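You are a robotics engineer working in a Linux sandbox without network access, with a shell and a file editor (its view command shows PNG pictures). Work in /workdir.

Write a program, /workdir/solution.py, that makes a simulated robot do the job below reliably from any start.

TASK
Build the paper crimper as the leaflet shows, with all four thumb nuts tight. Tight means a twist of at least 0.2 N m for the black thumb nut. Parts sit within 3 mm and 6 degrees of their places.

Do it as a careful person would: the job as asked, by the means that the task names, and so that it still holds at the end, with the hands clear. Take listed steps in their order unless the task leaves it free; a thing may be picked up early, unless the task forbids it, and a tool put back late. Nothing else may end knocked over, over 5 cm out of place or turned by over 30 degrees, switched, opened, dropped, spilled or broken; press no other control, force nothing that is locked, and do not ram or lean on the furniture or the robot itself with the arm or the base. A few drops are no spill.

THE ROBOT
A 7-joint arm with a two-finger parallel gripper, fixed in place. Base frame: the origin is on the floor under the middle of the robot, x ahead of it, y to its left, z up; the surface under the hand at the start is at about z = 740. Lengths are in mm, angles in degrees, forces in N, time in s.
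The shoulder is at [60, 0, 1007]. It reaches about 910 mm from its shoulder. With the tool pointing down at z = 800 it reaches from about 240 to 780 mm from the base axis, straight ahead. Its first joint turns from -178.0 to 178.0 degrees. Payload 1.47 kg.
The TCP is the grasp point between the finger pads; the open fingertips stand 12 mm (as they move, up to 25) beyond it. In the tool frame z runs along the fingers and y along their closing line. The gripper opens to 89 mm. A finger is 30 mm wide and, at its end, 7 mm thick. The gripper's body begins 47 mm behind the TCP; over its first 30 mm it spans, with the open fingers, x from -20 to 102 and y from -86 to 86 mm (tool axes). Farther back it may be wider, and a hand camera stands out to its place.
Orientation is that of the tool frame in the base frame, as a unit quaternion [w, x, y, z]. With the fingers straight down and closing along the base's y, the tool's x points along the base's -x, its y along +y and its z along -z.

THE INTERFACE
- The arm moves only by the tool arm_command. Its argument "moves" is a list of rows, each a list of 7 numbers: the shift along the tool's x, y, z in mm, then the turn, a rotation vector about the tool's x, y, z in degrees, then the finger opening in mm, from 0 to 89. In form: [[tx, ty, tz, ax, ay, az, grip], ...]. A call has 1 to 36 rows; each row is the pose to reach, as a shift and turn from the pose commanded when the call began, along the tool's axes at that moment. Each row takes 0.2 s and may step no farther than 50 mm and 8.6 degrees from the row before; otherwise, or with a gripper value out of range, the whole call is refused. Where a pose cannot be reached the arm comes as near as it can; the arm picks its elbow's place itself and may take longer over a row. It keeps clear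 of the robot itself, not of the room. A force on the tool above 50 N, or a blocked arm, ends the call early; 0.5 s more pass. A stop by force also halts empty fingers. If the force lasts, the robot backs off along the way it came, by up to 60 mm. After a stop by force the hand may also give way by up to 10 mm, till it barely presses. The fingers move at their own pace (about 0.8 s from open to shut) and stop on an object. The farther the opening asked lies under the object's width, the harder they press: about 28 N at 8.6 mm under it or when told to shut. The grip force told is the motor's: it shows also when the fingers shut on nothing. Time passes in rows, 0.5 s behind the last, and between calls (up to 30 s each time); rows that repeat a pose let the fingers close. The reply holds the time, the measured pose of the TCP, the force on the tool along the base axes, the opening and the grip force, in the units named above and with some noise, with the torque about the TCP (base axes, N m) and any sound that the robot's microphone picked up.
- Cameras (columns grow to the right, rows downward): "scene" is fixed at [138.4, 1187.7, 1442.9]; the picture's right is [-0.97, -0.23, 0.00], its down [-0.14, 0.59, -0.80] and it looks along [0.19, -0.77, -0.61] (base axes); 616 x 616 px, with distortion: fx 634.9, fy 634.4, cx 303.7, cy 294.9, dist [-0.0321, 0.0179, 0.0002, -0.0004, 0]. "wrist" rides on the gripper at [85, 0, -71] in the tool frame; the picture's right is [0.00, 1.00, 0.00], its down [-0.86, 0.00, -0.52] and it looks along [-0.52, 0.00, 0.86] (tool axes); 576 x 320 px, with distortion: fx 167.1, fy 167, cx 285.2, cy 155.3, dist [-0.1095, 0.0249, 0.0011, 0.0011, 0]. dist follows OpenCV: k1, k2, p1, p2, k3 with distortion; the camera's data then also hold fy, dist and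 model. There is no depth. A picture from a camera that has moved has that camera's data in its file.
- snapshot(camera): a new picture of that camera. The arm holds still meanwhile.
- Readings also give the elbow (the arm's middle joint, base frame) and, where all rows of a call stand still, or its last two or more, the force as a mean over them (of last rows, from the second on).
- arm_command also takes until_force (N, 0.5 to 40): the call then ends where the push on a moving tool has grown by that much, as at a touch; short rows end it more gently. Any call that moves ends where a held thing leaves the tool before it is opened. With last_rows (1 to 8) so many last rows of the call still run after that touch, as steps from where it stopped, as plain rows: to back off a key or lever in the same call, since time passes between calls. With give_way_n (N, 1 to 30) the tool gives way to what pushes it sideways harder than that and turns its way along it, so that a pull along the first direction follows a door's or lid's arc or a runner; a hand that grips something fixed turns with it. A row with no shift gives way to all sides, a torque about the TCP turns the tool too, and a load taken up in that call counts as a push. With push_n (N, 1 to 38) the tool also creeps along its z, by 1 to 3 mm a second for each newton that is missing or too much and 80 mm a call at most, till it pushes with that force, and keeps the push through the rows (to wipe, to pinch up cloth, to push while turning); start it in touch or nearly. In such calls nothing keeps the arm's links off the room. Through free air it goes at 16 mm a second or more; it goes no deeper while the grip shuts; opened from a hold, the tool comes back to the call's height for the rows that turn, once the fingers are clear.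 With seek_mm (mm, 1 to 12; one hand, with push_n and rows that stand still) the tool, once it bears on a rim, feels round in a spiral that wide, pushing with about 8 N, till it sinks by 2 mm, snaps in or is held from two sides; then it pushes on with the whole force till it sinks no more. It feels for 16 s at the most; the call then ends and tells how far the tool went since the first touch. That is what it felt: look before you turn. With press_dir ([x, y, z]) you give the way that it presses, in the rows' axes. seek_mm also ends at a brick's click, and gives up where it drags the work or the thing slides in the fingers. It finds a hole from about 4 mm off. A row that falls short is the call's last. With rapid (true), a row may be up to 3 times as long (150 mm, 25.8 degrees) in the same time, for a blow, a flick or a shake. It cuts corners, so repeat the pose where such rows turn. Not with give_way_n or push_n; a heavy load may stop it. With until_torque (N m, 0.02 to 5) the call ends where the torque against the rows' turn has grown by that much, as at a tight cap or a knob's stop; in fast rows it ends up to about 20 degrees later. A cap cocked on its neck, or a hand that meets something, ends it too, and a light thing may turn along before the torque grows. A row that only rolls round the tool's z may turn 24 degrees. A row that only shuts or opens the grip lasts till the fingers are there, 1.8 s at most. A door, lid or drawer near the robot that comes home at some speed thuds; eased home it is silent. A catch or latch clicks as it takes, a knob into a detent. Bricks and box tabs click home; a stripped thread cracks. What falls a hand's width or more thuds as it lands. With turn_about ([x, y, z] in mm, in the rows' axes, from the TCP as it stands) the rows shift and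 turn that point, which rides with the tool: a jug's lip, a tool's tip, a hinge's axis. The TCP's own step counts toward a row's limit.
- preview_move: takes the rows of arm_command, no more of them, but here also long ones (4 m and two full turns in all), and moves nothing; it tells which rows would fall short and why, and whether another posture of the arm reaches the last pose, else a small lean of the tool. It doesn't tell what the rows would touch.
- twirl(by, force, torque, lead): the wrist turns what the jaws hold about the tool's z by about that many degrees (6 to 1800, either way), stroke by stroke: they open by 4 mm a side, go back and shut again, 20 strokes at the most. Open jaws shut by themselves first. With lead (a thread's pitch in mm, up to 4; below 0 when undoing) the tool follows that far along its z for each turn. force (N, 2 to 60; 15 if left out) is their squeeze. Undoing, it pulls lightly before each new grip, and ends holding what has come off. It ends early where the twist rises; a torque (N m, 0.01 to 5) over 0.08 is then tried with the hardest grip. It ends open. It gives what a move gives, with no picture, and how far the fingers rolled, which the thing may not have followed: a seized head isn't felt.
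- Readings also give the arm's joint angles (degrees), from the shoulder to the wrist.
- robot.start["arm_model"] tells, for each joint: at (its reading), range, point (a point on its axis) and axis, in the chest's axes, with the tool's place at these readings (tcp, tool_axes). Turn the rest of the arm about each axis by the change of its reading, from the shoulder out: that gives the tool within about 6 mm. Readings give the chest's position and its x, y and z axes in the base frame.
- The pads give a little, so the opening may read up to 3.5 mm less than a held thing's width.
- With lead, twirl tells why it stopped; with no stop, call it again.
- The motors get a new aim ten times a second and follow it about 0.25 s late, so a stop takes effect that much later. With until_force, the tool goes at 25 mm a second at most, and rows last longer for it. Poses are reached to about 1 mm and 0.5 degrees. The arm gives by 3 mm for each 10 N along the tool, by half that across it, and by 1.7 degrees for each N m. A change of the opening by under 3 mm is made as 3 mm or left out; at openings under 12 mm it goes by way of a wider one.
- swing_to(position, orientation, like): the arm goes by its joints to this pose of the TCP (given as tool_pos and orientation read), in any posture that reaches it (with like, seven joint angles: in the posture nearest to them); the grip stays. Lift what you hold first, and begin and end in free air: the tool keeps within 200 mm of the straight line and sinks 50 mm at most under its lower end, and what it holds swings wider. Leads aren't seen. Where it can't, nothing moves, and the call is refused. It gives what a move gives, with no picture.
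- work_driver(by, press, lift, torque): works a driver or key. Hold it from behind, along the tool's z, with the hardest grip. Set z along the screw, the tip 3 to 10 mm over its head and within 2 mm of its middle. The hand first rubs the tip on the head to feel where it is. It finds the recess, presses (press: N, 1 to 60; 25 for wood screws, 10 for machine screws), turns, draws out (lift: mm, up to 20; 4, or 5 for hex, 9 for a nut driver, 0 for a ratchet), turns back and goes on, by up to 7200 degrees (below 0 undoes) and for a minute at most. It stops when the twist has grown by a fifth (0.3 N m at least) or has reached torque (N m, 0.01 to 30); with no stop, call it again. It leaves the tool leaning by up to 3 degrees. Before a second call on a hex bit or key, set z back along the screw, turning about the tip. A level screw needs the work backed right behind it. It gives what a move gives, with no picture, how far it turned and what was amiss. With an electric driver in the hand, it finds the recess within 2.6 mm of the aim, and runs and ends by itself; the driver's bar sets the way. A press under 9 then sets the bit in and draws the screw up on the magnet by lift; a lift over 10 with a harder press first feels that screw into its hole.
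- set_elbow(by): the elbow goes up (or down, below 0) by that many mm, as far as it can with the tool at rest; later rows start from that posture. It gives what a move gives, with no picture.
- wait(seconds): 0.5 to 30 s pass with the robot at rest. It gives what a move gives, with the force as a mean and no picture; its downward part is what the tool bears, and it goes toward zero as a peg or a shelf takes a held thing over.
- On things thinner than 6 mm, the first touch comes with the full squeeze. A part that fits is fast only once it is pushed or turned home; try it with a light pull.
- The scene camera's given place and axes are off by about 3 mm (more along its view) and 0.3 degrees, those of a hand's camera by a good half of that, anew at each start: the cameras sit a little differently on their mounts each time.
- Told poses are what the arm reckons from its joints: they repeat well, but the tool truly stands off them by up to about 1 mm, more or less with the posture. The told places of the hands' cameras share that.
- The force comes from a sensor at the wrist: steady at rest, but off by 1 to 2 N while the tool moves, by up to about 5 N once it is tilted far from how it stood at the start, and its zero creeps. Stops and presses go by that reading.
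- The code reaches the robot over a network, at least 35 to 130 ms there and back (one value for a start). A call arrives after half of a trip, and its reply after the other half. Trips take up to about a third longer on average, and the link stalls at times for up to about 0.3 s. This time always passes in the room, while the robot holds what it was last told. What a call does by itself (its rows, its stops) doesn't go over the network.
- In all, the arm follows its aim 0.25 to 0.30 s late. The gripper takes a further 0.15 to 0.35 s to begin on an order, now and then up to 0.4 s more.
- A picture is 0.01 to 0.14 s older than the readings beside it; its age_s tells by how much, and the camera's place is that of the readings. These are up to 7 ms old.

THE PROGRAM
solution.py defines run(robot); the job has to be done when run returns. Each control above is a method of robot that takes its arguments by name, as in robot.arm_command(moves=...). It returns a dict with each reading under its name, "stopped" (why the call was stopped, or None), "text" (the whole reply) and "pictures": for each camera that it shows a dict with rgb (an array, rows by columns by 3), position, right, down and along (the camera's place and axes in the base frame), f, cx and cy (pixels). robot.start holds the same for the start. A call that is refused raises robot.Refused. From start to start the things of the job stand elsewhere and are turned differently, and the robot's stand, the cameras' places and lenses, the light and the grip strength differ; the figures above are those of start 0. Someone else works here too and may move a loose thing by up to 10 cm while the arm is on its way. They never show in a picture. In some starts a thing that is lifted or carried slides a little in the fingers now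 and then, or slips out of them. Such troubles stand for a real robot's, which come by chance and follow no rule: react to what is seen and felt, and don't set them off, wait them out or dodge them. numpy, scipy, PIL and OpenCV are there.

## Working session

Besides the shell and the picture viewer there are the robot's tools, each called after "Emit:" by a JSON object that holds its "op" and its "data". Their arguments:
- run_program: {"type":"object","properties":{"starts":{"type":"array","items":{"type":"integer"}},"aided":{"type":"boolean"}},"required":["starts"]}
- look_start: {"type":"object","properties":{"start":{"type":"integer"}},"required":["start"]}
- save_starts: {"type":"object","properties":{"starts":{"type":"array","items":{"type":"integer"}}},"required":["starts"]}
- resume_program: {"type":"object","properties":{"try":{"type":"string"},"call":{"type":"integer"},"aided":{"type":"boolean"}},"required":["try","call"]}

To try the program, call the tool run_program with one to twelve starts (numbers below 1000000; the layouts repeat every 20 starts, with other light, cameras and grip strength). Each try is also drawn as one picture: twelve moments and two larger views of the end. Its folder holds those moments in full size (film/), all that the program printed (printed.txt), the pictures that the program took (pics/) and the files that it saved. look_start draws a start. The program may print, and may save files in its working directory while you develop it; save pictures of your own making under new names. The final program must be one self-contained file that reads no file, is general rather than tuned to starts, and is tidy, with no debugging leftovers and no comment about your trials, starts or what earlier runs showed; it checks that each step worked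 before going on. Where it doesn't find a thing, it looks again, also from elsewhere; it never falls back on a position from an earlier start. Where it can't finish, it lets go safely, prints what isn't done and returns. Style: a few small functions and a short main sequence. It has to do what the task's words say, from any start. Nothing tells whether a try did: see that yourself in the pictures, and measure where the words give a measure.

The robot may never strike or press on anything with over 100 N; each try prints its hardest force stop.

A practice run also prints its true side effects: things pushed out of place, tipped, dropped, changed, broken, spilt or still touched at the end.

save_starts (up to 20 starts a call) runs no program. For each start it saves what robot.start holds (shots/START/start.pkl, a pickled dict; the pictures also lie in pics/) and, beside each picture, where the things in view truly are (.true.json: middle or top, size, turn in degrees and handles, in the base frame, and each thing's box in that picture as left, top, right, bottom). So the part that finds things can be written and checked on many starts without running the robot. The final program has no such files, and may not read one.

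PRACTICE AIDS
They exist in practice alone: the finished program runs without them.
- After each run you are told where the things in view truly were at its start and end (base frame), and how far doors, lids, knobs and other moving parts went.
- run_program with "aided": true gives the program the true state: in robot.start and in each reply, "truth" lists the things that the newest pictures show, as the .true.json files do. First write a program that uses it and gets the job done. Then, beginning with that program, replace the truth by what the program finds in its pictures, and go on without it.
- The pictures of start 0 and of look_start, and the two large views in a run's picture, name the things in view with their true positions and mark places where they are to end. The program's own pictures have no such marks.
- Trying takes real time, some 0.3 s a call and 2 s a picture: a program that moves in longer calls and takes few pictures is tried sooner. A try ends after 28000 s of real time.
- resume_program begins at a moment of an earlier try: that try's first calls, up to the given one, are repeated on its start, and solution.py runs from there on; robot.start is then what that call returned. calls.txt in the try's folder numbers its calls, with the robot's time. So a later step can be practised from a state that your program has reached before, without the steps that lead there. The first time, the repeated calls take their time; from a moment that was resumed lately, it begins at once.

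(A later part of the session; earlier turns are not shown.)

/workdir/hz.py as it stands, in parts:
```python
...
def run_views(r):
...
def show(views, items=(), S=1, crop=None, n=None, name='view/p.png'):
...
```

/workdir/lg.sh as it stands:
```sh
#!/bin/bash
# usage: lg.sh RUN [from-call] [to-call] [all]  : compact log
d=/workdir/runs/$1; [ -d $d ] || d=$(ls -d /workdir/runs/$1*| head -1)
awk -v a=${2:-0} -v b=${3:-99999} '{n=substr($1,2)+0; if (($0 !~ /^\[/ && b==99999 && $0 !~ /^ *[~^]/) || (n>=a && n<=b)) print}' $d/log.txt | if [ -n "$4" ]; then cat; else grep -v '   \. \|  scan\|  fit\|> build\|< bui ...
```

Emit:
{"op": "run_program", "data": {"starts": [42,43,45,46,47,48,50,51,52,53,54,55]}}

```text
start 42: the program ran to its end; ended at 1278 s after 730 calls; force stops 0; side effects: none; picture: runs/022_start42/film.png
truly, at the start (base frame, mm): black side block middle [164.0, 486.0, 753.0], turned 9.0 degrees; black side block middle [838.0, 102.0, 753.0], turned 8.0 degrees; white side block middle [117.0, 684.0, 755.0], turned -45.0 degrees; white side block middle [819.0, 316.0, 755.0], turned -87.0 degrees; teal side block middle [303.0, 284.0, 754.0], turned -160.0 degrees; teal side block middle [586.0, 90.0, 754.0], turned 15.0 degrees; knob roller middle [704.0, 193.0, 765.0], turned -45.0 degrees; plain roller middle [344.0, 556.0, 765.0], turned -45.0 degrees; crimper bridge middle [415.0, 194.0, 744.0], turned -45.0 degrees; yellow buffer middle [341.0, 486.0, 747.0], turned 2.0 degrees; yellow buffer middle [196.0, 327.0, 747.0], turned -145.0 degrees; yellow buffer middle [328.0, 169.0, 747.0], turned -7.0 degrees; yellow buffer middle [529.0, 2.0, 747.0], turned -42.0 degrees; feed block middle [298.0, 410.0, 762.0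], turned -124.0 degrees; feed block middle [736.0, -70.0, 762.0], turned 102.0 degrees; black thumb nut middle [197.0, 384.0, 747.0], turned 50.0 degrees
truly, at the end (base frame, mm): black side block middle [529.0, 292.0, 767.0], turned -45.0 degrees; black side block middle [433.0, 388.0, 767.0], turned 135.0 degrees; white side block middle [433.0, 388.0, 795.0], turned -45.0 degrees; white side block middle [529.0, 291.0, 795.0], turned -45.0 degrees; teal side block middle [441.0, 288.0, 765.0], turned -83.0 degrees; teal side block middle [529.0, 291.0, 825.0], turned 136.0 degrees; knob roller middle [489.0, 331.0, 780.0], turned -45.0 degrees; plain roller middle [481.0, 339.0, 811.0], turned 135.0 degrees; crimper bridge middle [415.0, 194.0, 744.0], turned -45.0 degrees; yellow buffer middle [341.0, 486.0, 747.0], turned 2.0 degrees; yellow buffer middle [196.0, 327.0, 747.0], turned -145.0 degrees; yellow buffer middle [328.0, 169.0, 747.0], turned -7.0 degrees; yellow buffer middle [529.0, 2.0, 747.0], turned -42.0 degrees; feed block middle [298.0, 410.0, 762.0], turned -124.0 degrees; feed block middle [736.0, -70.0, 762.0], turned 102.0 degrees; black thumb nut middle [197.0, 384.0, 747.0], turned 50.0 degrees
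Stopped: a teal side block could not be built in. Not done: teal side block, feed block, feed block, yellow buffer, yellow buffer, yellow buffer, yellow buffer, crimper bridge, black thumb nut, black thumb nut, black thumb nut, black thumb nut, last check of the nuts.

start 43: the program ran to its end; ended at 1594 s after 546 calls; force stops 0; side effects: none; picture: runs/022_start43/film.png
truly, at the start (base frame, mm): black side block middle [247.0, 357.0, 753.0], turned -5.0 degrees; black side block middle [467.0, -166.0, 753.0], turned -145.0 degrees; white side block middle [469.0, 578.0, 755.0], turned -81.0 degrees; white side block middle [619.0, -213.0, 755.0], turned 110.0 degrees; teal side block middle [335.0, 598.0, 754.0], turned 168.0 degrees; teal side block middle [326.0, -123.0, 754.0], turned 176.0 degrees; knob roller middle [534.0, -61.0, 765.0], turned -90.0 degrees; plain roller middle [536.0, 450.0, 765.0], turned -90.0 degrees; crimper bridge middle [298.0, 180.0, 744.0], turned 101.0 degrees; yellow buffer middle [313.0, 393.0, 747.0], turned -36.0 degrees; yellow buffer middle [402.0, 392.0, 747.0], turned 7.0 degrees; yellow buffer middle [369.0, -35.0, 747.0], turned -89.0 degrees; yellow buffer middle [612.0, 81.0, 747.0], turned -153.0 degrees; feed block middle [450.0, 699.0, 762.0], turned 81.0 degrees; feed block middle [651.0, -56.0, 762.0], turned -18.0 degrees; black thumb nut middle [315.0, 442.0, 747.0], turned -87.0 degrees
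truly, at the end (base frame, mm): black side block middle [481.0, 133.0, 767.0], turned -90.0 degrees; black side block middle [480.0, 269.0, 767.0], turned -90.0 degrees; white side block middle [480.0, 131.0, 795.0], turned -90.0 degrees; white side block middle [480.0, 268.0, 795.0], turned 90.0 degrees; teal side block middle [480.0, 268.0, 825.0], turned 90.0 degrees; teal side block middle [480.0, 132.0, 825.0], turned -90.0 degrees; knob roller middle [481.0, 190.0, 779.0], turned -90.0 degrees; plain roller middle [481.0, 200.0, 810.0], turned -90.0 degrees; crimper bridge middle [480.0, 199.0, 857.0], turned 90.0 degrees; yellow buffer middle [506.0, 268.0, 846.0], turned -58.0 degrees; yellow buffer middle [454.0, 131.0, 846.0], turned -30.0 degrees; yellow buffer middle [454.0, 268.0, 846.0], turned -45.0 degrees; feed block middle [426.0, 200.0, 776.0], turned 90.0 degrees; feed block middle [534.0, 200.0, 776.0], turned -90.0 degrees; black thumb nut middle [506.0, 132.0, 869.0], turned 121.0 degrees; black thumb nut middle [506.0, 268.0, 869.0], turned 134.0 degrees
The crimper is built and its nuts are tight.

start 45: the program ran to its end; ended at 1496 s after 519 calls; force stops 0; side effects: none; picture: runs/022_start45/film.png
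truly, at the start (base frame, mm): black side block middle [708.0, 125.0, 753.0], turned 176.0 degrees; black side block middle [541.0, -242.0, 753.0], turned -175.0 degrees; white side block middle [498.0, 499.0, 755.0], turned -25.0 degrees; white side block middle [711.0, -147.0, 755.0], turned 146.0 degrees; teal side block middle [521.0, 409.0, 754.0], turned 106.0 degrees; teal side block middle [535.0, 29.0, 754.0], turned 163.0 degrees; knob roller middle [634.0, -61.0, 765.0], turned -90.0 degrees; plain roller middle [636.0, 450.0, 765.0], turned -90.0 degrees; crimper bridge middle [418.0, 130.0, 744.0], turned -81.0 degrees; yellow buffer middle [440.0, 403.0, 747.0], turned -77.0 degrees; yellow buffer middle [415.0, 293.0, 747.0], turned -177.0 degrees; yellow buffer middle [471.0, 17.0, 747.0], turned -73.0 degrees; yellow buffer middle [449.0, -134.0, 747.0], turned 96.0 degrees; feed block middle [422.0, 635.0, 762.0], turned -46.0 degrees; feed block middle [550.0, -90.0, 762.0], turned -152.0 degrees; black thumb nut middle [471.0, 348.0, 747.0], turned -134.0 degrees
truly, at the end (base frame, mm): black side block middle [580.0, 132.0, 767.0], turned 90.0 degrees; black side block middle [580.0, 268.0, 767.0], turned -90.0 degrees; white side block middle [581.0, 132.0, 795.0], turned -90.0 degrees; white side block middle [581.0, 269.0, 795.0], turned 90.0 degrees; teal side block middle [580.0, 268.0, 825.0], turned 90.0 degrees; teal side block middle [580.0, 132.0, 825.0], turned -90.0 degrees; knob roller middle [581.0, 190.0, 779.0], turned -90.0 degrees; plain roller middle [581.0, 200.0, 810.0], turned -90.0 degrees; crimper bridge middle [580.0, 200.0, 857.0], turned -90.0 degrees; yellow buffer middle [606.0, 269.0, 846.0], turned -99.0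 degrees; yellow buffer middle [555.0, 132.0, 846.0], turned 160.0 degrees; yellow buffer middle [607.0, 132.0, 846.0], turned -64.0 degrees; yellow buffer middle [555.0, 268.0, 846.0], turned 156.0 degrees; feed block middle [525.0, 200.0, 776.0], turned -90.0 degrees; feed block middle [635.0, 200.0, 776.0], turned -90.0 degrees; black thumb nut middle [554.0, 132.0, 869.0], turned 110.0 degrees
The crimper is built and its nuts are tight.

start 46: the program ran to its end; ended at 1475 s after 515 calls; force stops 0; side effects: none; picture: runs/022_start46/film.png
truly, at the start (base frame, mm): black side block middle [196.0, 355.0, 753.0], turned -108.0 degrees; black side block middle [801.0, 280.0, 753.0], turned -39.0 degrees; white side block middle [308.0, 476.0, 755.0], turned -60.0 degrees; white side block middle [600.0, -53.0, 755.0], turned 69.0 degrees; teal side block middle [154.0, 463.0, 754.0], turned 99.0 degrees; teal side block middle [587.0, 106.0, 754.0], turned -112.0 degrees; knob roller middle [704.0, 193.0, 765.0], turned -45.0 degrees; plain roller middle [344.0, 556.0, 765.0], turned -45.0 degrees; crimper bridge middle [363.0, 221.0, 744.0], turned -45.0 degrees; yellow buffer middle [262.0, 234.0, 747.0], turned 101.0 degrees; yellow buffer middle [272.0, 312.0, 747.0], turned -167.0 degrees; yellow buffer middle [529.0, 30.0, 747.0], turned 107.0 degrees; feed block middle [242.0, 677.0, 762.0], turned 67.0 degrees; feed block middle [701.0, -33.0, 762.0], turned 102.0 degrees; black thumb nut middle [248.0, 419.0, 747.0], turned -128.0 degrees; black thumb nut middle [433.0, 574.0, 747.0], turned -95.0 degrees
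truly, at the end (base frame, mm): black side block middle [529.0, 291.0, 767.0], turned -45.0 degrees; black side block middle [433.0, 387.0, 767.0], turned -45.0 degrees; white side block middle [529.0, 292.0, 795.0], turned -45.0 degrees; white side block middle [433.0, 387.0, 795.0], turned 135.0 degrees; teal side block middle [433.0, 387.0, 825.0], turned 135.0 degrees; teal side block middle [529.0, 291.0, 825.0], turned -45.0 degrees; knob roller middle [489.0, 332.0, 779.0], turned -45.0 degrees; plain roller middle [481.0, 340.0, 810.0], turned 135.0 degrees; crimper bridge middle [481.0, 339.0, 857.0], turned -45.0 degrees; yellow buffer middle [415.0, 369.0, 846.0], turned 113.0 degrees; yellow buffer middle [511.0, 273.0, 846.0], turned 172.0 degrees; yellow buffer middle [451.0, 406.0, 846.0], turned 59.0 degrees; feed block middle [519.0, 378.0, 776.0], turned -45.0 degrees; feed block middle [442.0, 301.0, 776.0], turned 135.0 degrees; black thumb nut middle [451.0, 406.0, 869.0], turned 104.0 degrees; black thumb nut middle [414.0, 369.0, 869.0], turned 124.0 degrees
The crimper is built and its nuts are tight.

start 47: the program ran to its end; ended at 1129 s after 740 calls; force stops 0; side effects: none; picture: runs/022_start47/film.png
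truly, at the start (base frame, mm): black side block middle [219.0, 605.0, 753.0], turned -18.0 degrees; black side block middle [371.0, 223.0, 753.0], turned 36.0 degrees; white side block middle [161.0, 431.0, 755.0], turned -60.0 degrees; white side block middle [500.0, 307.0, 755.0], turned 93.0 degrees; teal side block middle [138.0, 528.0, 754.0], turned -17.0 degrees; teal side block middle [671.0, 420.0, 754.0], turned 32.0 degrees; knob roller middle [633.0, 335.0, 765.0], turned -45.0 degrees; plain roller middle [273.0, 697.0, 765.0], turned -45.0 degrees; crimper bridge middle [269.0, 365.0, 744.0], turned 128.0 degrees; yellow buffer middle [113.0, 799.0, 747.0], turned -100.0 degrees; yellow buffer middle [78.0, 706.0, 747.0], turned -174.0 degrees; yellow buffer middle [601.0, 265.0, 747.0], turned 140.0 degrees; yellow buffer middle [640.0, 96.0, 747.0], turned 76.0 degrees; feed block middle [46.0, 613.0, 762.0], turned -105.0 degrees; feed block middle [543.0, 180.0, 762.0], turned 18.0 degrees; black thumb nut middle [282.0, 775.0, 747.0], turned 15.0 degrees
truly, at the end (base frame, mm): black side block middle [458.0, 433.0, 767.0], turned -44.0 degrees; black side block middle [362.0, 529.0, 767.0], turned 134.0 degrees; white side block middle [362.0, 529.0, 795.0], turned -45.0 degrees; white side block middle [458.0, 433.0, 795.0], turned 135.0 degrees; teal side block middle [362.0, 530.0, 825.0], turned -45.0 degrees; teal side block middle [459.0, 432.0, 825.0], turned -45.0 degrees; knob roller middle [418.0, 474.0, 780.0], turned -45.0 degrees; plain roller middle [411.0, 481.0, 811.0], turned -45.0 degrees; crimper bridge middle [408.0, 477.0, 876.0], turned 134.0 degrees; yellow buffer middle [381.0, 547.0, 846.0], turned -133.0 degrees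; yellow buffer middle [344.0, 511.0, 846.0], turned 164.0 degrees; yellow buffer middle [440.0, 415.0, 846.0], turned 178.0 degrees; yellow buffer middle [477.0, 452.0, 846.0], turned 100.0 degrees; feed block middle [449.0, 519.0, 776.0], turned 135.0 degrees; feed block middle [372.0, 442.0, 776.0], turned -45.0 degrees; black thumb nut middle [282.0, 775.0, 747.0], turned 15.0 degrees
Stopped: a crimper bridge could not be built in. Not done: crimper bridge, black thumb nut, black thumb nut, black thumb nut, black thumb nut, last check of the nuts.

start 48: the program ran to its end; ended at 1670 s after 649 calls; force stops 0; side effects: none; picture: runs/022_start48/film.png
truly, at the start (base frame, mm): black side block middle [443.0, 570.0, 753.0], turned 5.0 degrees; black side block middle [333.0, 13.0, 753.0], turned -159.0 degrees; white side block middle [462.0, 431.0, 755.0], turned -81.0 degrees; white side block middle [554.0, -159.0, 755.0], turned -48.0 degrees; teal side block middle [352.0, 512.0, 754.0], turned 136.0 degrees; teal side block middle [474.0, -4.0, 754.0], turned -127.0 degrees; knob roller middle [584.0, -11.0, 765.0], turned -90.0 degrees; plain roller middle [586.0, 500.0, 765.0], turned -90.0 degrees; crimper bridge middle [357.0, 274.0, 744.0], turned -100.0 degrees; yellow buffer middle [643.0, 415.0, 747.0], turned 153.0 degrees; yellow buffer middle [379.0, 581.0, 747.0], turned -74.0 degrees; yellow buffer middle [408.0, -223.0, 747.0], turned 71.0 degrees; yellow buffer middle [715.0, -65.0, 747.0], turned 176.0 degrees; feed block middle [478.0, 749.0, 762.0], turned -57.0 degrees; feed block middle [412.0, -100.0, 762.0], turned -52.0 degrees; black thumb nut middle [342.0, 410.0, 747.0], turned -7.0 degrees
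truly, at the end (base frame, mm): black side block middle [530.0, 182.0, 767.0], turned -90.0 degrees; black side block middle [530.0, 318.0, 767.0], turned -90.0 degrees; white side block middle [530.0, 182.0, 795.0], turned -90.0 degrees; white side block middle [529.0, 318.0, 795.0], turned -90.0 degrees; teal side block middle [530.0, 318.0, 825.0], turned 90.0 degrees; teal side block middle [529.0, 182.0, 825.0], turned -90.0 degrees; knob roller middle [530.0, 240.0, 779.0], turned -90.0 degrees; plain roller middle [530.0, 249.0, 810.0], turned -90.0 degrees; crimper bridge middle [530.0, 249.0, 857.0], turned -90.0 degrees; yellow buffer middle [504.0, 181.0, 846.0], turned 144.0 degrees; yellow buffer middle [556.0, 318.0, 846.0], turned -104.0 degrees; yellow buffer middle [504.0, 318.0, 846.0], turned 140.0 degrees; yellow buffer middle [556.0, 182.0, 846.0], turned -162.0 degrees; feed block middle [584.0, 251.0, 776.0], turned -90.0 degrees; feed block middle [475.0, 250.0, 776.0], turned -89.0 degrees; black thumb nut middle [504.0, 318.0, 869.0], turned -124.0 degrees
The crimper is built and its nuts are tight.

start 50: the program ran to its end; ended at 1465 s after 478 calls; force stops 0; side effects: none; picture: runs/022_start50/film.png
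truly, at the start (base frame, mm): black side block middle [459.0, 468.0, 753.0], turned 97.0 degrees; black side block middle [389.0, -284.0, 753.0], turned 6.0 degrees; white side block middle [423.0, 379.0, 755.0], turned 151.0 degrees; white side block middle [392.0, -193.0, 755.0], turned -139.0 degrees; teal side block middle [662.0, 382.0, 754.0], turned -125.0 degrees; teal side block middle [331.0, -359.0, 754.0], turned 9.0 degrees; knob roller middle [584.0, -211.0, 765.0], turned -90.0 degrees; plain roller middle [586.0, 300.0, 765.0], turned -90.0 degrees; crimper bridge middle [355.0, 72.0, 744.0], turned -94.0 degrees; yellow buffer middle [679.0, -34.0, 747.0], turned -156.0 degrees; yellow buffer middle [321.0, 405.0, 747.0], turned 67.0 degrees; yellow buffer middle [429.0, -119.0, 747.0], turned 158.0 degrees; yellow buffer middle [740.0, -177.0, 747.0], turned 83.0 degrees; feed block middle [393.0, 223.0, 762.0], turned 19.0 degrees; feed block middle [508.0, -452.0, 762.0], turned 9.0 degrees; black thumb nut middle [650.0, 287.0, 747.0], turned 65.0 degrees
truly, at the end (base frame, mm): black side block middle [530.0, -18.0, 767.0], turned 90.0 degrees; black side block middle [529.0, 118.0, 767.0], turned 89.0 degrees; white side block middle [529.0, 119.0, 795.0], turned 90.0 degrees; white side block middle [529.0, -18.0, 795.0], turned -90.0 degrees; teal side block middle [529.0, -18.0, 825.0], turned -90.0 degrees; teal side block middle [530.0, 118.0, 825.0], turned 90.0 degrees; knob roller middle [530.0, 39.0, 779.0], turned -90.0 degrees; plain roller middle [529.0, 50.0, 810.0], turned -90.0 degrees; crimper bridge middle [529.0, 50.0, 857.0], turned -90.0 degrees; yellow buffer middle [556.0, -18.0, 846.0], turned -126.0 degrees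; yellow buffer middle [556.0, 118.0, 846.0], turned 23.0 degrees; yellow buffer middle [503.0, -18.0, 846.0], turned -178.0 degrees; yellow buffer middle [504.0, 118.0, 846.0], turned 114.0 degrees; feed block middle [584.0, 50.0, 776.0], turned -90.0 degrees; feed block middle [475.0, 50.0, 776.0], turned 90.0 degrees; black thumb nut middle [555.0, -18.0, 869.0], turned -74.0 degrees
The crimper is built and its nuts are tight.

start 51: the program ran to its end; ended at 291 s after 128 calls; force stops 0; side effects: none; picture: runs/022_start51/film.png
truly, at the start (base frame, mm): black side block middle [426.0, 560.0, 753.0], turned 129.0 degrees; black side block middle [544.0, -113.0, 753.0], turned 12.0 degrees; white side block middle [696.0, 264.0, 755.0], turned 7.0 degrees; white side block middle [678.0, -306.0, 755.0], turned 106.0 degrees; teal side block middle [559.0, 445.0, 754.0], turned -43.0 degrees; teal side block middle [422.0, -242.0, 754.0], turned 45.0 degrees; knob roller middle [634.0, -161.0, 765.0], turned -90.0 degrees; plain roller middle [636.0, 350.0, 765.0], turned -90.0 degrees; crimper bridge middle [414.0, 108.0, 744.0], turned -93.0 degrees; yellow buffer middle [498.0, 449.0, 747.0], turned 170.0 degrees; yellow buffer middle [417.0, 425.0, 747.0], turned 12.0 degrees; yellow buffer middle [461.0, 243.0, 747.0], turned 83.0 degrees; yellow buffer middle [709.0, -179.0, 747.0], turned -84.0 degrees; feed block middle [518.0, 361.0, 762.0], turned 73.0 degrees; feed block middle [400.0, -137.0, 762.0], turned 40.0 degrees; black thumb nut middle [716.0, 372.0, 747.0], turned -151.0 degrees
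truly, at the end (base frame, mm): black side block middle [580.0, 32.0, 767.0], turned 91.0 degrees; black side block middle [579.0, 148.0, 767.0], turned 83.0 degrees; white side block middle [696.0, 264.0, 755.0], turned 7.0 degrees; white side block middle [678.0, -306.0, 755.0], turned 106.0 degrees; teal side block middle [559.0, 445.0, 754.0], turned -43.0 degrees; teal side block middle [422.0, -242.0, 754.0], turned 45.0 degrees; knob roller middle [634.0, -161.0, 765.0], turned -90.0 degrees; plain roller middle [636.0, 350.0, 765.0], turned -90.0 degrees; crimper bridge middle [414.0, 108.0, 744.0], turned -93.0 degrees; yellow buffer middle [498.0, 449.0, 747.0], turned 170.0 degrees; yellow buffer middle [417.0, 425.0, 747.0], turned 12.0 degrees; yellow buffer middle [461.0, 243.0, 747.0], turned 83.0 degrees; yellow buffer middle [709.0, -179.0, 747.0], turned -84.0 degrees; feed block middle [518.0, 361.0, 762.0], turned 73.0 degrees; feed block middle [400.0, -137.0, 762.0], turned 40.0 degrees; black thumb nut middle [716.0, 372.0, 747.0], turned -151.0 degrees
Stopped: a black side block could not be built in. Not done: black side block, knob roller, white side block, white side block, plain roller, teal side block, teal side block, feed block, feed block, yellow buffer, yellow buffer, yellow buffer, yellow buffer, crimper bridge, black thumb nut, black thumb nut, black thumb nut, black thumb nut, last check of the nuts.

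start 52: the program ran to its end; ended at 1531 s after 554 calls; force stops 0; side effects: none; picture: runs/022_start52/film.png
truly, at the start (base frame, mm): black side block middle [172.0, 754.0, 753.0], turned 53.0 degrees; black side block middle [664.0, 101.0, 753.0], turned 97.0 degrees; white side block middle [161.0, 461.0, 755.0], turned -6.0 degrees; white side block middle [565.0, 138.0, 755.0], turned 75.0 degrees; teal side block middle [145.0, 558.0, 754.0], turned -42.0 degrees; teal side block middle [505.0, 254.0, 754.0], turned -52.0 degrees; knob roller middle [633.0, 264.0, 765.0], turned -45.0 degrees; plain roller middle [273.0, 626.0, 765.0], turned -45.0 degrees; crimper bridge middle [282.0, 329.0, 744.0], turned -45.0 degrees; yellow buffer middle [293.0, 676.0, 747.0], turned 10.0 degrees; yellow buffer middle [249.0, 502.0, 747.0], turned 6.0 degrees; yellow buffer middle [381.0, 249.0, 747.0], turned 51.0 degrees; yellow buffer middle [727.0, 310.0, 747.0], turned 103.0 degrees; feed block middle [1.0, 595.0, 762.0], turned -88.0 degrees; feed block middle [507.0, 71.0, 762.0], turned -150.0 degrees; black thumb nut middle [42.0, 487.0, 747.0], turned -61.0 degrees
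truly, at the end (base frame, mm): black side block middle [458.0, 362.0, 767.0], turned -44.0 degrees; black side block middle [362.0, 458.0, 767.0], turned 134.0 degrees; white side block middle [458.0, 362.0, 795.0], turned -45.0 degrees; white side block middle [362.0, 458.0, 795.0], turned 135.0 degrees; teal side block middle [362.0, 457.0, 825.0], turned -45.0 degrees; teal side block middle [458.0, 363.0, 825.0], turned -45.0 degrees; knob roller middle [418.0, 402.0, 779.0], turned -45.0 degrees; plain roller middle [410.0, 409.0, 810.0], turned -45.0 degrees; crimper bridge middle [411.0, 409.0, 857.0], turned 135.0 degrees; yellow buffer middle [381.0, 476.0, 846.0], turned -6.0 degrees; yellow buffer middle [476.0, 380.0, 846.0], turned -23.0 degrees; yellow buffer middle [440.0, 343.0, 846.0], turned 68.0 degrees; yellow buffer middle [344.0, 440.0, 846.0], turned 92.0 degrees; feed block middle [449.0, 448.0, 776.0], turned 135.0 degrees; feed block middle [372.0, 371.0, 776.0], turned -45.0 degrees; black thumb nut middle [380.0, 476.0, 869.0], turned 163.0 degrees
The crimper is built and its nuts are tight.

start 53: the program ran to its end; ended at 1546 s after 573 calls; force stops 0; side effects: none; picture: runs/022_start53/film.png
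truly, at the start (base frame, mm): black side block middle [193.0, 437.0, 753.0], turned 10.0 degrees; black side block middle [696.0, -36.0, 753.0], turned 26.0 degrees; white side block middle [341.0, 289.0, 755.0], turned 62.0 degrees; white side block middle [753.0, -140.0, 755.0], turned -134.0 degrees; teal side block middle [441.0, 321.0, 754.0], turned 121.0 degrees; teal side block middle [721.0, 60.0, 754.0], turned 175.0 degrees; knob roller middle [810.0, 87.0, 765.0], turned -45.0 degrees; plain roller middle [450.0, 449.0, 765.0], turned -45.0 degrees; crimper bridge middle [498.0, 110.0, 744.0], turned -43.0 degrees; yellow buffer middle [276.0, 255.0, 747.0], turned -149.0 degrees; yellow buffer middle [535.0, 595.0, 747.0], turned 75.0 degrees; yellow buffer middle [854.0, 109.0, 747.0], turned -136.0 degrees; yellow buffer middle [363.0, 203.0, 747.0], turned 42.0 degrees; feed block middle [343.0, 438.0, 762.0], turned 76.0 degrees; feed block middle [796.0, -74.0, 762.0], turned 148.0 degrees; black thumb nut middle [606.0, 503.0, 747.0], turned -54.0 degrees
truly, at the end (base frame, mm): black side block middle [634.0, 184.0, 767.0], turned -45.0 degrees; black side block middle [538.0, 281.0, 767.0], turned 135.0 degrees; white side block middle [634.0, 185.0, 795.0], turned 135.0 degrees; white side block middle [539.0, 281.0, 795.0], turned -45.0 degrees; teal side block middle [635.0, 185.0, 825.0], turned 135.0 degrees; teal side block middle [538.0, 282.0, 825.0], turned 135.0 degrees; knob roller middle [593.0, 226.0, 779.0], turned -45.0 degrees; plain roller middle [586.0, 233.0, 810.0], turned 135.0 degrees; crimper bridge middle [586.0, 233.0, 857.0], turned -45.0 degrees; yellow buffer middle [520.0, 263.0, 846.0], turned -167.0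 degrees; yellow buffer middle [617.0, 166.0, 846.0], turned 20.0 degrees; feed block middle [625.0, 272.0, 776.0], turned 135.0 degrees; feed block middle [548.0, 195.0, 776.0], turned 135.0 degrees; black thumb nut middle [520.0, 263.0, 869.0], turned -166.0 degrees; black thumb nut middle [557.0, 300.0, 869.0], turned -96.0 degrees; black thumb nut middle [653.0, 203.0, 869.0], turned 76.0 degrees
The crimper is built and its nuts are tight.

start 54: the program ran to its end; ended at 1574 s after 551 calls; force stops 0; side effects: none; picture: runs/022_start54/film.png
truly, at the start (base frame, mm): black side block middle [322.0, 530.0, 753.0], turned 146.0 degrees; black side block middle [798.0, -14.0, 753.0], turned -46.0 degrees; white side block middle [393.0, 485.0, 755.0], turned 175.0 degrees; white side block middle [699.0, 120.0, 755.0], turned -33.0 degrees; teal side block middle [130.0, 539.0, 754.0], turned -66.0 degrees; teal side block middle [728.0, 222.0, 754.0], turned 15.0 degrees; knob roller middle [775.0, 264.0, 765.0], turned -45.0 degrees; plain roller middle [414.0, 626.0, 765.0], turned -45.0 degrees; crimper bridge middle [455.0, 283.0, 744.0], turned 126.0 degrees; yellow buffer middle [316.0, 709.0, 747.0], turned -1.0 degrees; yellow buffer middle [338.0, 361.0, 747.0], turned -176.0 degrees; yellow buffer middle [376.0, 380.0, 747.0], turned -168.0 degrees; yellow buffer middle [667.0, 38.0, 747.0], turned -33.0 degrees; feed block middle [153.0, 654.0, 762.0], turned -173.0 degrees; feed block middle [563.0, 159.0, 762.0], turned 93.0 degrees; black thumb nut middle [202.0, 480.0, 747.0], turned -129.0 degrees
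truly, at the end (base frame, mm): black side block middle [600.0, 362.0, 767.0], turned 135.0 degrees; black side block middle [504.0, 458.0, 767.0], turned -46.0 degrees; white side block middle [600.0, 362.0, 795.0], turned 135.0 degrees; white side block middle [504.0, 458.0, 795.0], turned -45.0 degrees; teal side block middle [504.0, 458.0, 825.0], turned -45.0 degrees; teal side block middle [600.0, 362.0, 825.0], turned -44.0 degrees; knob roller middle [559.0, 403.0, 779.0], turned -45.0 degrees; plain roller middle [552.0, 410.0, 810.0], turned -45.0 degrees; crimper bridge middle [552.0, 410.0, 857.0], turned -45.0 degrees; yellow buffer middle [522.0, 476.0, 846.0], turned -24.0 degrees; yellow buffer middle [581.0, 344.0, 846.0], turned 177.0 degrees; yellow buffer middle [484.0, 439.0, 846.0], turned 13.0 degrees; feed block middle [512.0, 371.0, 776.0], turned 134.0 degrees; feed block middle [590.0, 448.0, 776.0], turned 134.0 degrees; black thumb nut middle [522.0, 476.0, 869.0], turned 97.0 degrees; black thumb nut middle [485.0, 439.0, 869.0], turned -83.0 degrees
The crimper is built and its nuts are tight.

start 55: the program ran to its end; ended at 1490 s after 536 calls; force stops 0; side effects: none; picture: runs/022_start55/film.png
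truly, at the start (base frame, mm): black side block middle [173.0, 445.0, 753.0], turned 46.0 degrees; black side block middle [597.0, 155.0, 753.0], turned -22.0 degrees; white side block middle [238.0, 645.0, 755.0], turned 158.0 degrees; white side block middle [539.0, -10.0, 755.0], turned 13.0 degrees; teal side block middle [197.0, 557.0, 754.0], turned 138.0 degrees; teal side block middle [758.0, 233.0, 754.0], turned -116.0 degrees; knob roller middle [704.0, 193.0, 765.0], turned -45.0 degrees; plain roller middle [344.0, 556.0, 765.0], turned -45.0 degrees; crimper bridge middle [379.0, 217.0, 744.0], turned -46.0 degrees; yellow buffer middle [215.0, 318.0, 747.0], turned -172.0 degrees; yellow buffer middle [246.0, 463.0, 747.0], turned -51.0 degrees; yellow buffer middle [305.0, 386.0, 747.0], turned 151.0 degrees; yellow buffer middle [569.0, 48.0, 747.0], turned -64.0 degrees; feed block middle [49.0, 600.0, 762.0], turned -121.0 degrees; feed block middle [724.0, -55.0, 762.0], turned 102.0 degrees; black thumb nut middle [358.0, 452.0, 747.0], turned 129.0 degrees
truly, at the end (base frame, mm): black side block middle [529.0, 291.0, 767.0], turned -45.0 degrees; black side block middle [432.0, 388.0, 767.0], turned -45.0 degrees; white side block middle [432.0, 388.0, 795.0], turned 135.0 degrees; white side block middle [529.0, 291.0, 795.0], turned 135.0 degrees; teal side block middle [432.0, 387.0, 825.0], turned 135.0 degrees; teal side block middle [528.0, 291.0, 825.0], turned -45.0 degrees; knob roller middle [488.0, 332.0, 779.0], turned -45.0 degrees; plain roller middle [480.0, 340.0, 810.0], turned 135.0 degrees; crimper bridge middle [480.0, 339.0, 857.0], turned -45.0 degrees; yellow buffer middle [414.0, 369.0, 846.0], turned 160.0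 degrees; yellow buffer middle [451.0, 406.0, 846.0], turned -67.0 degrees; yellow buffer middle [511.0, 273.0, 846.0], turned 129.0 degrees; yellow buffer middle [547.0, 310.0, 846.0], turned -37.0 degrees; feed block middle [518.0, 377.0, 776.0], turned 135.0 degrees; feed block middle [442.0, 301.0, 776.0], turned 135.0 degrees; black thumb nut middle [510.0, 273.0, 869.0], turned -4.0 degrees
The crimper is built and its nuts are tight.
```

```bash
cd /workdir; cp solution.py keep_022.py; mkdir -p src_022; cp src/*.py src_022/
python3 sm.py 022 | cut -c1-1500
```

```text
022_start42 730 calls 1278s real 1442 [-1.5 0. ] SURVEY | 43:blab look MISS@52 BASE@65[-0.6 -3. 0 0. 0 0 ] q=0.75 c2 | 78:blab MOVE20@89 aside | 114:knor LEFT@125thud look SURVEY @16 look MISS@165 look MISS@174 | 192:whib MOVE30@202 aside LEFT@203thud look c2 | 230:whib SLID@243['[ 1.1 0 0.1 0 1.5 0 ] q=0.44', '[ 0.7 0 2.2 0 -1.5 0 ] q=0.90'] aside LEFT@261 look | 284:plar | 302:teab LEFT@313thud look BASE@331[ 1.2 -0.5 0 0. 0 0.7] q=0.70 c9 | 357:teab SURVEY SURVEY SURVEY SURVEY SURVEY SURVEY SURVEY SURVEY SURVEY SURVEY SURVEY SURVEY SURVEY SURVEY <729 Stopped: a teal side block could not be built in. Not done: teal side block, feed block,>

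022_start43 546 calls 1594s real 2961 [-0.6 0.5] SURVEY | 43:blab c2 | 66:blab c2 | 90:knor SLID@103['[0 -0.3 0 0 0 0.2] q=0.47', '[ 0.2 0 -3.4 0 -2.6 0 ] q=0.57'] aside SLID@123['[0 -0.2 0 0 0.2 0.1] q=0.42', '[-1.8 0 -3.3 0 -2.4 0 ] q=0.56'] aside SLID@126['[ 0 0.2 0 0. 0.3 -0.1] q=0.43', '[ 1.9 0.1 2.7 0 2.1 -0.1] q=0.55'] | 148:whib c3 | 174:whib | 194:plar | 213:teab | 231:teab | 250:feeb | 269:feeb LEFT@280 MOVE30@280 look SIDE MOVE30@298 aside | 324:yelb | 342:yelb | 360:yelb | 379:yelb | 398:crib | 416:blan tw900 tw900 tw360 | 439:blan tw900 tw900 tw376 | 463:blan tw900 tw900 tw386 | 486:blan tw900 tw900 tw377 holds LOOSE tw1 LOOSE tw10 LOOSE tw9 <545 The crimper is built and its nuts are tight.>

022_start45 519 calls 1496s real 2735 [-0.5 0.2] SURVEY | 42:blab c3 | 67:blab look MISS@76 | 94:knor | 112:whib | 132:whib | 151:plar BUILD10@161 | 169:teab | 187:teab LEFT@198thud look | 220:feeb look LEFT@231 | 252:feeb MOVE10@262 aside | 287:yelb | 305:yelb | 323:yelb | 341:yelb | 359:crib LEFT@369 look | 391:blan tw900 tw900 tw377 | 414:blan tw900 tw900 tw388 | 437:blan tw900 tw900 tw388 | 460:blan tw900 tw900 tw398 holds LOOSE tw21 LOOSE tw1 holds <518 The crimper is built and its nuts are tight.>

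022_start46 515 calls 1475s real 2657 [-0.3 -0.2] SURVEY | 44:blab | 63:blab MOVE30@73 aside | 99:knor | 118:whib | 137:whib | 156:plar | 176:teab | 194:teab c1 | 216:feeb c2 | 241:feeb c1 | 262:yelb | 280:yelb | 298:yelb MOVE10@308 aside | 334:yelb MOVE10@345 aside | 370:crib | 388:blan tw900 tw900 tw375 | 411:blan tw900 tw900 tw379 | 434:blan tw900 tw900 tw381 | 457:blan tw900 tw900 tw375 LOOSE tw9 holds holds holds <514 The crimper is built and its nuts are tight.>

022_start47 740 calls 1129s real 1236 [-1. -0.2] SURVEY | 40:blab SEAT@58 True[-0.1 0.3 0.3 0 0 0.2] q=0.53 | 58:blab MISS@70 MISS@82 | 104:knor | 122:whib c2 | 145:whib | 164:plar BUILD10@174 | 183:teab MOVE10@193 aside c6 | 232:teab | 251:feeb LEFT@262 look | 286:feeb | 304:yelb look MISS@313 | 331:yelb lowq@347 c2 | 354:yelb | 372:yelb MOVE30@382 aside | 408:crib LEFT@419 look SURVEY SURVEY SURVEY SURVEY SURVEY SURVEY SURVEY SURVEY SURVEY SURVEY SURVEY SURVEY SURVEY <739 Stopped: a crimper bridge could not be built in. Not done: crimper bridge, black thumb n>

022_start48 649 calls 1670s real 3182 [-0.9 0.1] SURVEY | 43:blab SLID@57['[ 0.3 0.3 0 0. 0.2 0 ] q=0.28', '[-0.4 0 3.8 0 -3.9 0 ] q=0.78'] aside SLID@78['[-0.1 0.2 0 0. 0.5 -0.1] q=0.33', '[-0.3 0.1 3.5 0 -1.9 0 ] q=0.84'] aside LEFT@100 c0FAIL@100 | 103:blab | 122:knor | 140:whib c1 | 161:whib c1 | 182:plar BUILD10@192 | 200:teab BASE@213[ 1.4 0.2 0 0. 0 0.4] q=0.75 c13 | 247:teab | 266:feeb MOVE50@276 aside | 302:feeb | 320:yelb BASE@333[-1.3 0.3 0 0 0 -0.5] q=0.79 c1 | 344:yelb | 362:yelb | 380:yelb | 399:crib c23FAIL@461 aside SLID@483['[ 0.1 0.1 0 0. -2.1 -0.1] q=0.56', '[0 0 3.8 0 0 0 ] q=0.76'] aside | 508:blan c1 tw900 tw900 tw363 | 534:blan tw900 tw900 tw388 | 557:blan c2 tw900 tw900 tw388 | 586:blan MISS@589 tw900 tw900 tw398 LOOSE tw1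 LOOSE tw16 holds holds <648 The crimper is built and its nuts are tight.>

022_start50 478 calls 1465s real 2773 [-0.3 0.2] SURVEY | 42:blab | 60:blab | 79:knor | 97:whib | 116:whib | 135:plar | 153:teab | 171:teab | 190:feeb | 208:feeb lowq@226 c1 | 231:yelb | 249:yelb | 267:yelb | 285:yelb | 304:crib | 323:blan tw900 tw900 tw377 | 346:blan tw900 tw900 tw377 | 369:blan c2 tw900 tw900 tw377 | 397:blan LEFT@408 look c3 tw900 tw900 tw378 holds LOOSE tw1 LOOSE tw20 LOOSE tw10 <477 The crimper is built and its nuts are tight.>

022_start51 128 calls 291s real 476 [-0.7 -0.1] SURVEY | 41:blab | 61:blab LEFT@72thud look MISS@79 MISS@82 MISS@85 MISS@85 SURVEY SIDE MISS@113 MISS@117 SIDE MISS@120 SIDE MISS@120 OVER MISS@124 SIDE MISS@124 SIDE MISS@124 SIDE MISS@127 <127 Stopped: a black side block could not be built in. Not done: black side block, knob roll> !128:out of reach, approached as far as the arm can: row 7 (row 7: the arm is stretched; short by 14.0 mm!

022_start52 554 calls 1531s real 2776 [-0.2 0.1] SURVEY | 40:blab MOVE30@51 aside c1 | 80:blab MISS@83 c2 | 107:knor | 125:whib | 145:whib | 164:plar | 182:teab | 200:teab c2 | 223:feeb c2 | 248:feeb | 267:yelb | 285:yelb | 303:yelb MOVE10@313 aside LEFT@331 look c1 | 356:yelb | 374:crib MOVE10@384 aside | 410:blan tw900 tw900 tw376 | 435:blan BASE@448[-0.4 1.8 0 0 0 -0.1] q=0.96 c1 tw900 tw900 tw386 | 464:blan BASE@478[ 0.2 -2. 0 0 0 0. ] q=0.95 tw900 tw900 tw376 | 491:blan c2 tw900 tw900 tw365 holds holds holds LOOSE tw1 <553 The crimper is built and its nuts are tight.>

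022_start53 573 calls 1546s real 2839 [0.4 0.6] SURVEY | 43:blab | 62:blab c3 | 88:knor BUILD10@98 | 106:whib | 125:whib c3 | 150:plar | 170:teab | 188:teab | 206:feeb | 224:feeb MOVE10@234 aside | 259:yelb c1 | 281:yelb MOVE30@291 aside | 316:yelb | 334:yelb MOVE20@344 aside | 369:crib MOVE20@379 aside | 404:blan BASE@417[ 0.4 1.9 0 0 0 0. ] q=0.95 c5 tw900 tw900 tw386 | 441:blan c1 tw900 tw900 tw396 | 467:blan MOVE10@477 aside BASE@498[-0.7 -2.3 0 0 0 -0.3] q=0.91 tw900 tw900 tw419 | 511:blan c2 tw900 tw900 tw386 LOOSE tw1 holds holds holds <572 The crimper is built and its nuts are tight.>

022_start54 551 calls 1574s real 3086 [-0.6 0.7] SURVEY | 42:blab | 60:blab MOVE10@70 aside | 95:knor BUILD10@105 | 113:whib MISS@116 | 135:whib c1 | 156:plar BUILD10@166 | 174:teab BASE@187[ 1.3 -0.2 0 0. 0 0.5] q=0.81 c9 | 213:teab BASE@226[-0.6 0.5 0 0 0 -0.9] q=0.75 | 234:feeb | 252:feeb c1 | 273:yelb c1 | 294:yelb | 312:yelb c2 | 335:yelb MOVE10@345 aside | 370:crib MOVE10@380 aside | 407:blan tw900 tw900 tw372 | 430:blan tw900 tw900 tw388 | 453:blan c3 tw900 tw900 tw387 | 484:blan c3 tw900 tw900 tw388 LOOSE tw2 holds LOOSE tw11 LOOSE tw11 <550 The crimper is built and its nuts are tight.>

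022_start55 536 calls 1490s real 2757 [-0.1 0.4] SURVEY | 43:blab | 62:blab BASE@75[ 1.3 -0.3 0 0. 0 -0.6] q=0.80 c5 | 93:knor BASE@106[-1.5 0.3 0 0. 0 0.6] q=0.79 | 114:whib | 134:whib | 154:plar | 173:teab MOVE10@183 aside c1 | 211:teab c1 | 233:feeb | 251:feeb c1 | 272:yelb | 290:yelb | 309:yelb c3 | 335:yelb | 353:crib MOVE10@363 aside | 388:blan tw900 tw900 tw377 | 411:blan c1 tw900 tw900 tw382 | 437:blan tw900 tw900 tw378 | 460:blan MOVE20@470 aside tw900 tw900 tw403 LOOSE tw1 LOOSE tw10 holds holds <535 The crimper is built and its nuts are tight.>
```

```bash
cd /workdir; for a in "022_start42 310 318" "022_start47 416 424" "022_start51 69 86" "022_start48 96 103"; do echo "== $a"; W=175 ./lg.sh $a all | grep -v "fit \|has_slid\|free_spot"; done
```

```text
== 022_start42 310 318
[310 612s] . arm_c 2 [303.9, 283.2, 784.2] F [-0.2, 0.2, 0.0] g 22.1 26.4 j [62, 3, -13, 149, 1, 28, -62] 
[312 614s] . arm_c 5 [304.2, 282.4, 819.3] F [-0.4, 0.4, -0.7] g 22.1 26.0 j [62, -3, -12, 148, -1, 35, -60] 
[312 614s] < pick teal(0.4,0.3,43.9 y-0.0 t0.0) w22 l0 BUILD 
[312 614s] > insert teal(0.4,0.3,43.9 y-0.0 t0.0) w22 l0 BUILD
[313 617s] . arm_c 15 [470.1, 288.8, 946.5] F [-0.5, 0.8, 0.5] g 11.9 0.1 j [53, 8, -19, 112, 3, 61, -29] heard: thud stopped in row 13: the held thing left the tool; the comm
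[313 617s] < insert False [-1.4 0. ]
[313 617s] > look_round 
[314 618s] . arm_c 3 [470.5, 288.7, 976.9] F [0.0, 0.5, -0.1] g 11.9 0.1 j [53, 6, -19, 108, 2, 66, -29] 
[315 619s] . arm_c 2 [470.3, 289.0, 939.9] F [-0.4, 0.5, 0.6] g 11.9 0.1 j [52, 8, -18, 112, 3, 60, -29] 
[316 621s] . arm_c 2 [470.6, 288.9, 940.4] F [-0.1, 0.6, 0.1] g 88.8 0.1 j [52, 8, -18, 112, 3, 60, -29] 
[317 621s] scan cridge(415,194) 4.1s
[317 621s] < look_round None 
[317 621s] > pick teal(585.7,88.9,740.3 y104.4 t0.0)
[318 630s] . arm_c 19 [585.0, 88.8, 916.1] F [-0.5, 0.7, 0.2] g 34.3 0.0 j [45, 18, -39, 107, 13, 60, 76] 
== 022_start47 416 424
[416 725s] . arm_c 2 [269.9, 364.8, 767.0] F [-0.6, 0.1, 1.3] g 26.0 23.9 j [49, 13, 11, 139, -5, 28, -64] 
[418 727s] . arm_c 5 [269.7, 364.8, 802.2] F [-0.5, 0.5, -0.1] g 26.0 23.4 j [48, 8, 12, 139, -3, 34, -66] 
[418 727s] < pick crimper bridge(-0.4,-0.8,26.6 y89.9 t0.3) w26 l0 BUILD 
[418 727s] > insert crimper bridge(-0.4,-0.8,26.6 y89.9 t0.3) w26 l0 BUILD
[419 730s] . arm_c 11 [411.5, 478.6, 928.2] F [-0.3, 0.3, 1.0] g 15.6 0.0 j [48, 26, 7, 89, -3, 66, -79] stopped in row 11: the held thing left the tool; the commanded pose is
[419 730s] < insert False [-1. -0.2]
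[419 730s] > look_round 
[420 731s] . arm_c 3 [411.6, 478.8, 958.3] F [-0.4, 0.6, 0.9] g 15.6 0.1 j [48, 25, 8, 86, -3, 70, -79] 
[421 732s] . arm_c 1 [411.4, 478.4, 940.5] F [-0.7, 0.4, 1.0] g 15.6 0.1 j [47, 25, 8, 88, -3, 67, -79] 
[422 734s] . arm_c 2 [411.3, 478.3, 940.0] F [-0.7, 0.4, 0.9] g 88.9 0.0 j [47, 25, 8, 88, -3, 67, -79] 
[423 734s] scan 0.2s
[423 734s] < look_round None 
[423 734s] > survey 2
[424 738s] . arm_c 13 [684.7, 119.7, 980.9] F [-0.5, 0.6, 1.3] g 88.9 0.1 j [21, 35, -16, 67, 10, 79, -39] 
== 022_start51 69 86
[69 128s] . arm_c 2 [544.7, -113.4, 782.2] F [0.0, 0.0, 0.1] g 22.0 27.4 j [-1, 22, -12, 122, 8, 36, 59] 
[71 130s] . arm_c 5 [544.5, -112.9, 817.1] F [-0.2, -0.1, -0.7] g 22.0 28.0 j [-1, 18, -13, 121, 6, 41, 60] 
[71 130s] < pick black(-0.3,-0.2,41.9 y-179.9 t0.4) w22 l0 BUILD 
[71 130s] > insert black(-0.3,-0.2,41.9 y-179.9 t0.4) w22 l0 BUILD
[72 134s] . arm_c 16 [581.9, 167.8, 943.8] F [-0.1, 0.5, 0.1] g 11.5 0.2 j [14, 16, 4, 100, -1, 64, 18] heard: thud stopped in row 16: the held thing left the tool; the comman
[72 134s] < insert False [-0.7 -0.1]
[72 134s] > look_round 
[73 135s] . arm_c 3 [581.8, 167.8, 973.9] F [-0.1, 0.6, 0.1] g 11.5 0.1 j [14, 15, 4, 97, -1, 69, 18] 
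[74 136s] . arm_c 2 [581.6, 167.6, 940.3] F [0.1, -0.1, 0.3] g 11.5 0.0 j [14, 16, 4, 100, -1, 64, 19] 
[75 138s] . arm_c 2 [581.6, 167.5, 940.3] F [0.0, 0.1, 0.2] g 88.9 0.1 j [14, 16, 4, 100, -1, 64, 19] 
[76 138s] scan plaler(638,349) whiock(697,264) blanut(717,372) 9.9s
[76 138s] < look_round None 
[76 138s] > pick black(321.2,129.8,740.3 y86.8 t0.0)
[77 147s] . arm_c 12 [321.6, 129.8, 917.2] F [0.3, -0.1, 0.6] g 33.6 0.0 j [22, -33, 4, 155, 2, 58, -63] 
[78 148s] . arm_c 3 [321.6, 129.9, 874.0] F [0.4, 0.6, 0.7] g 33.6 0.1 j [22, -28, 4, 160, 3, 48, -62] 
[79 148s] scan yelfer(462,243) 1.8s
[79 148s] < pick None 
[79 148s] > pick black(323.8,-17.3,740.3 y86.8 t0.0)
[80 156s] . arm_c 25 [324.9, -17.4, 917.0] F [0.0, 0.0, 0.2] g 33.6 0.1 j [-20, -41, 16, 159, 12, 61, 79] 
[81 157s] . arm_c 3 [323.9, -17.2, 874.0] F [-0.1, 0.3, -0.1] g 33.6 0.0 j [-20, -36, 17, 164, 13, 52, 79] 
[82 157s] scan blanut(455,-41) blanut(476,-115) 2.0s
[82 157s] < pick None 
[82 157s] > pick black(591.9,-546.1,740.3 y0.0 t0.0)
[83 163s] . arm_c 17 [589.0, -539.9, 918.2] F [0.1, 0.4, 0.1] g 33.6 0.2 j [-51, 57, 3, 44, 14, 67, -54] 
[84 165s] . arm_c 3 [593.5, -545.8, 867.4] F [0.3, 0.4, 0.2] g 33.6 0.0 j [-51, 61, 3, 44, 14, 62, -55] 
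[85 165s] scan whiock(678,-308) 1.7s
[85 165s] < pick None 
[85 165s] > pick black(559.0,752.2,740.3 y0.0 t0.0)
[85 165s] < pick None 
[85 165s] > survey 6
[86 170s] . arm_c 10 [520.8, -280.8, 979.5] F [-0.3, 0.1, 0.0] g 88.9 0.1 j [-32, 13, 1, 99, 0, 68, -31] 
== 022_start48 96 103
[96 164s] . arm_c 17 [528.6, 182.4, 945.0] F [-0.6, -0.2, -0.8] g 22.1 28.0 j [11, 7, 11, 112, -1, 60, 22] 
[97 165s] . arm_c 1 [528.5, 181.7, 926.9] F [-0.3, 0.2, -0.4] g 22.1 28.3 j [11, 9, 11, 114, -2, 58, 22] 
[98 165s] > base_has_moved 
[98 165s] < base_has_moved False 
[99 167s] . arm_c 3 [528.6, 182.2, 920.7] F [0.2, -0.4, -0.1] g 22.1 28.2 j [11, 9, 11, 115, -2, 56, 23] 
[99 167s] > lower black(0.1,-0.4,42.6 y179.9 t0.8) w22 l0 BUILD 787.18
[100 174s] . arm_c 36 [528.4, 182.4, 833.2] F [0.0, -0.2, 0.1] g 11.6 0.0 j [12, 16, 10, 120, -5, 43, 25] stopped in row 32: the held thing left the tool; the commanded pose i
[100 174s] < lower False 
[101 175s] . arm_c 2 [528.6, 182.4, 833.2] F [0.0, -0.2, -0.1] g 30.4 0.1 j [12, 16, 10, 120, -5, 43, 25] 
[102 177s] . arm_c 7 [528.2, 182.5, 906.9] F [-0.5, 0.0, 0.1] g 30.4 0.1 j [11, 10, 11, 116, -3, 54, 23] 
[102 177s] > is_seated black(-0.0,-68.0,14.0 y180.0 t0.0)
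[103 177s] < is_seated True 
[103 177s] < insert True [-0.7 0. ]
[103 177s] < build None 
[103 177s] > build black
[103 177s] > pick black(332.3,13.2,740.3 y110.7 t0.0)
```

```bash
cd /workdir; python3 - <<'EOF'
from hz import *
vs=[]
for r,cs in [('022_start42',[317,331]),('022_start47',[423]),('022_start51',[76,79,82])]:
    snaps,view,base=run_views(r)
    for c in cs: vs.append(view(max(s for s in snaps if s<=c)))
show(vs)
EOF
```

```text
(no output)
```

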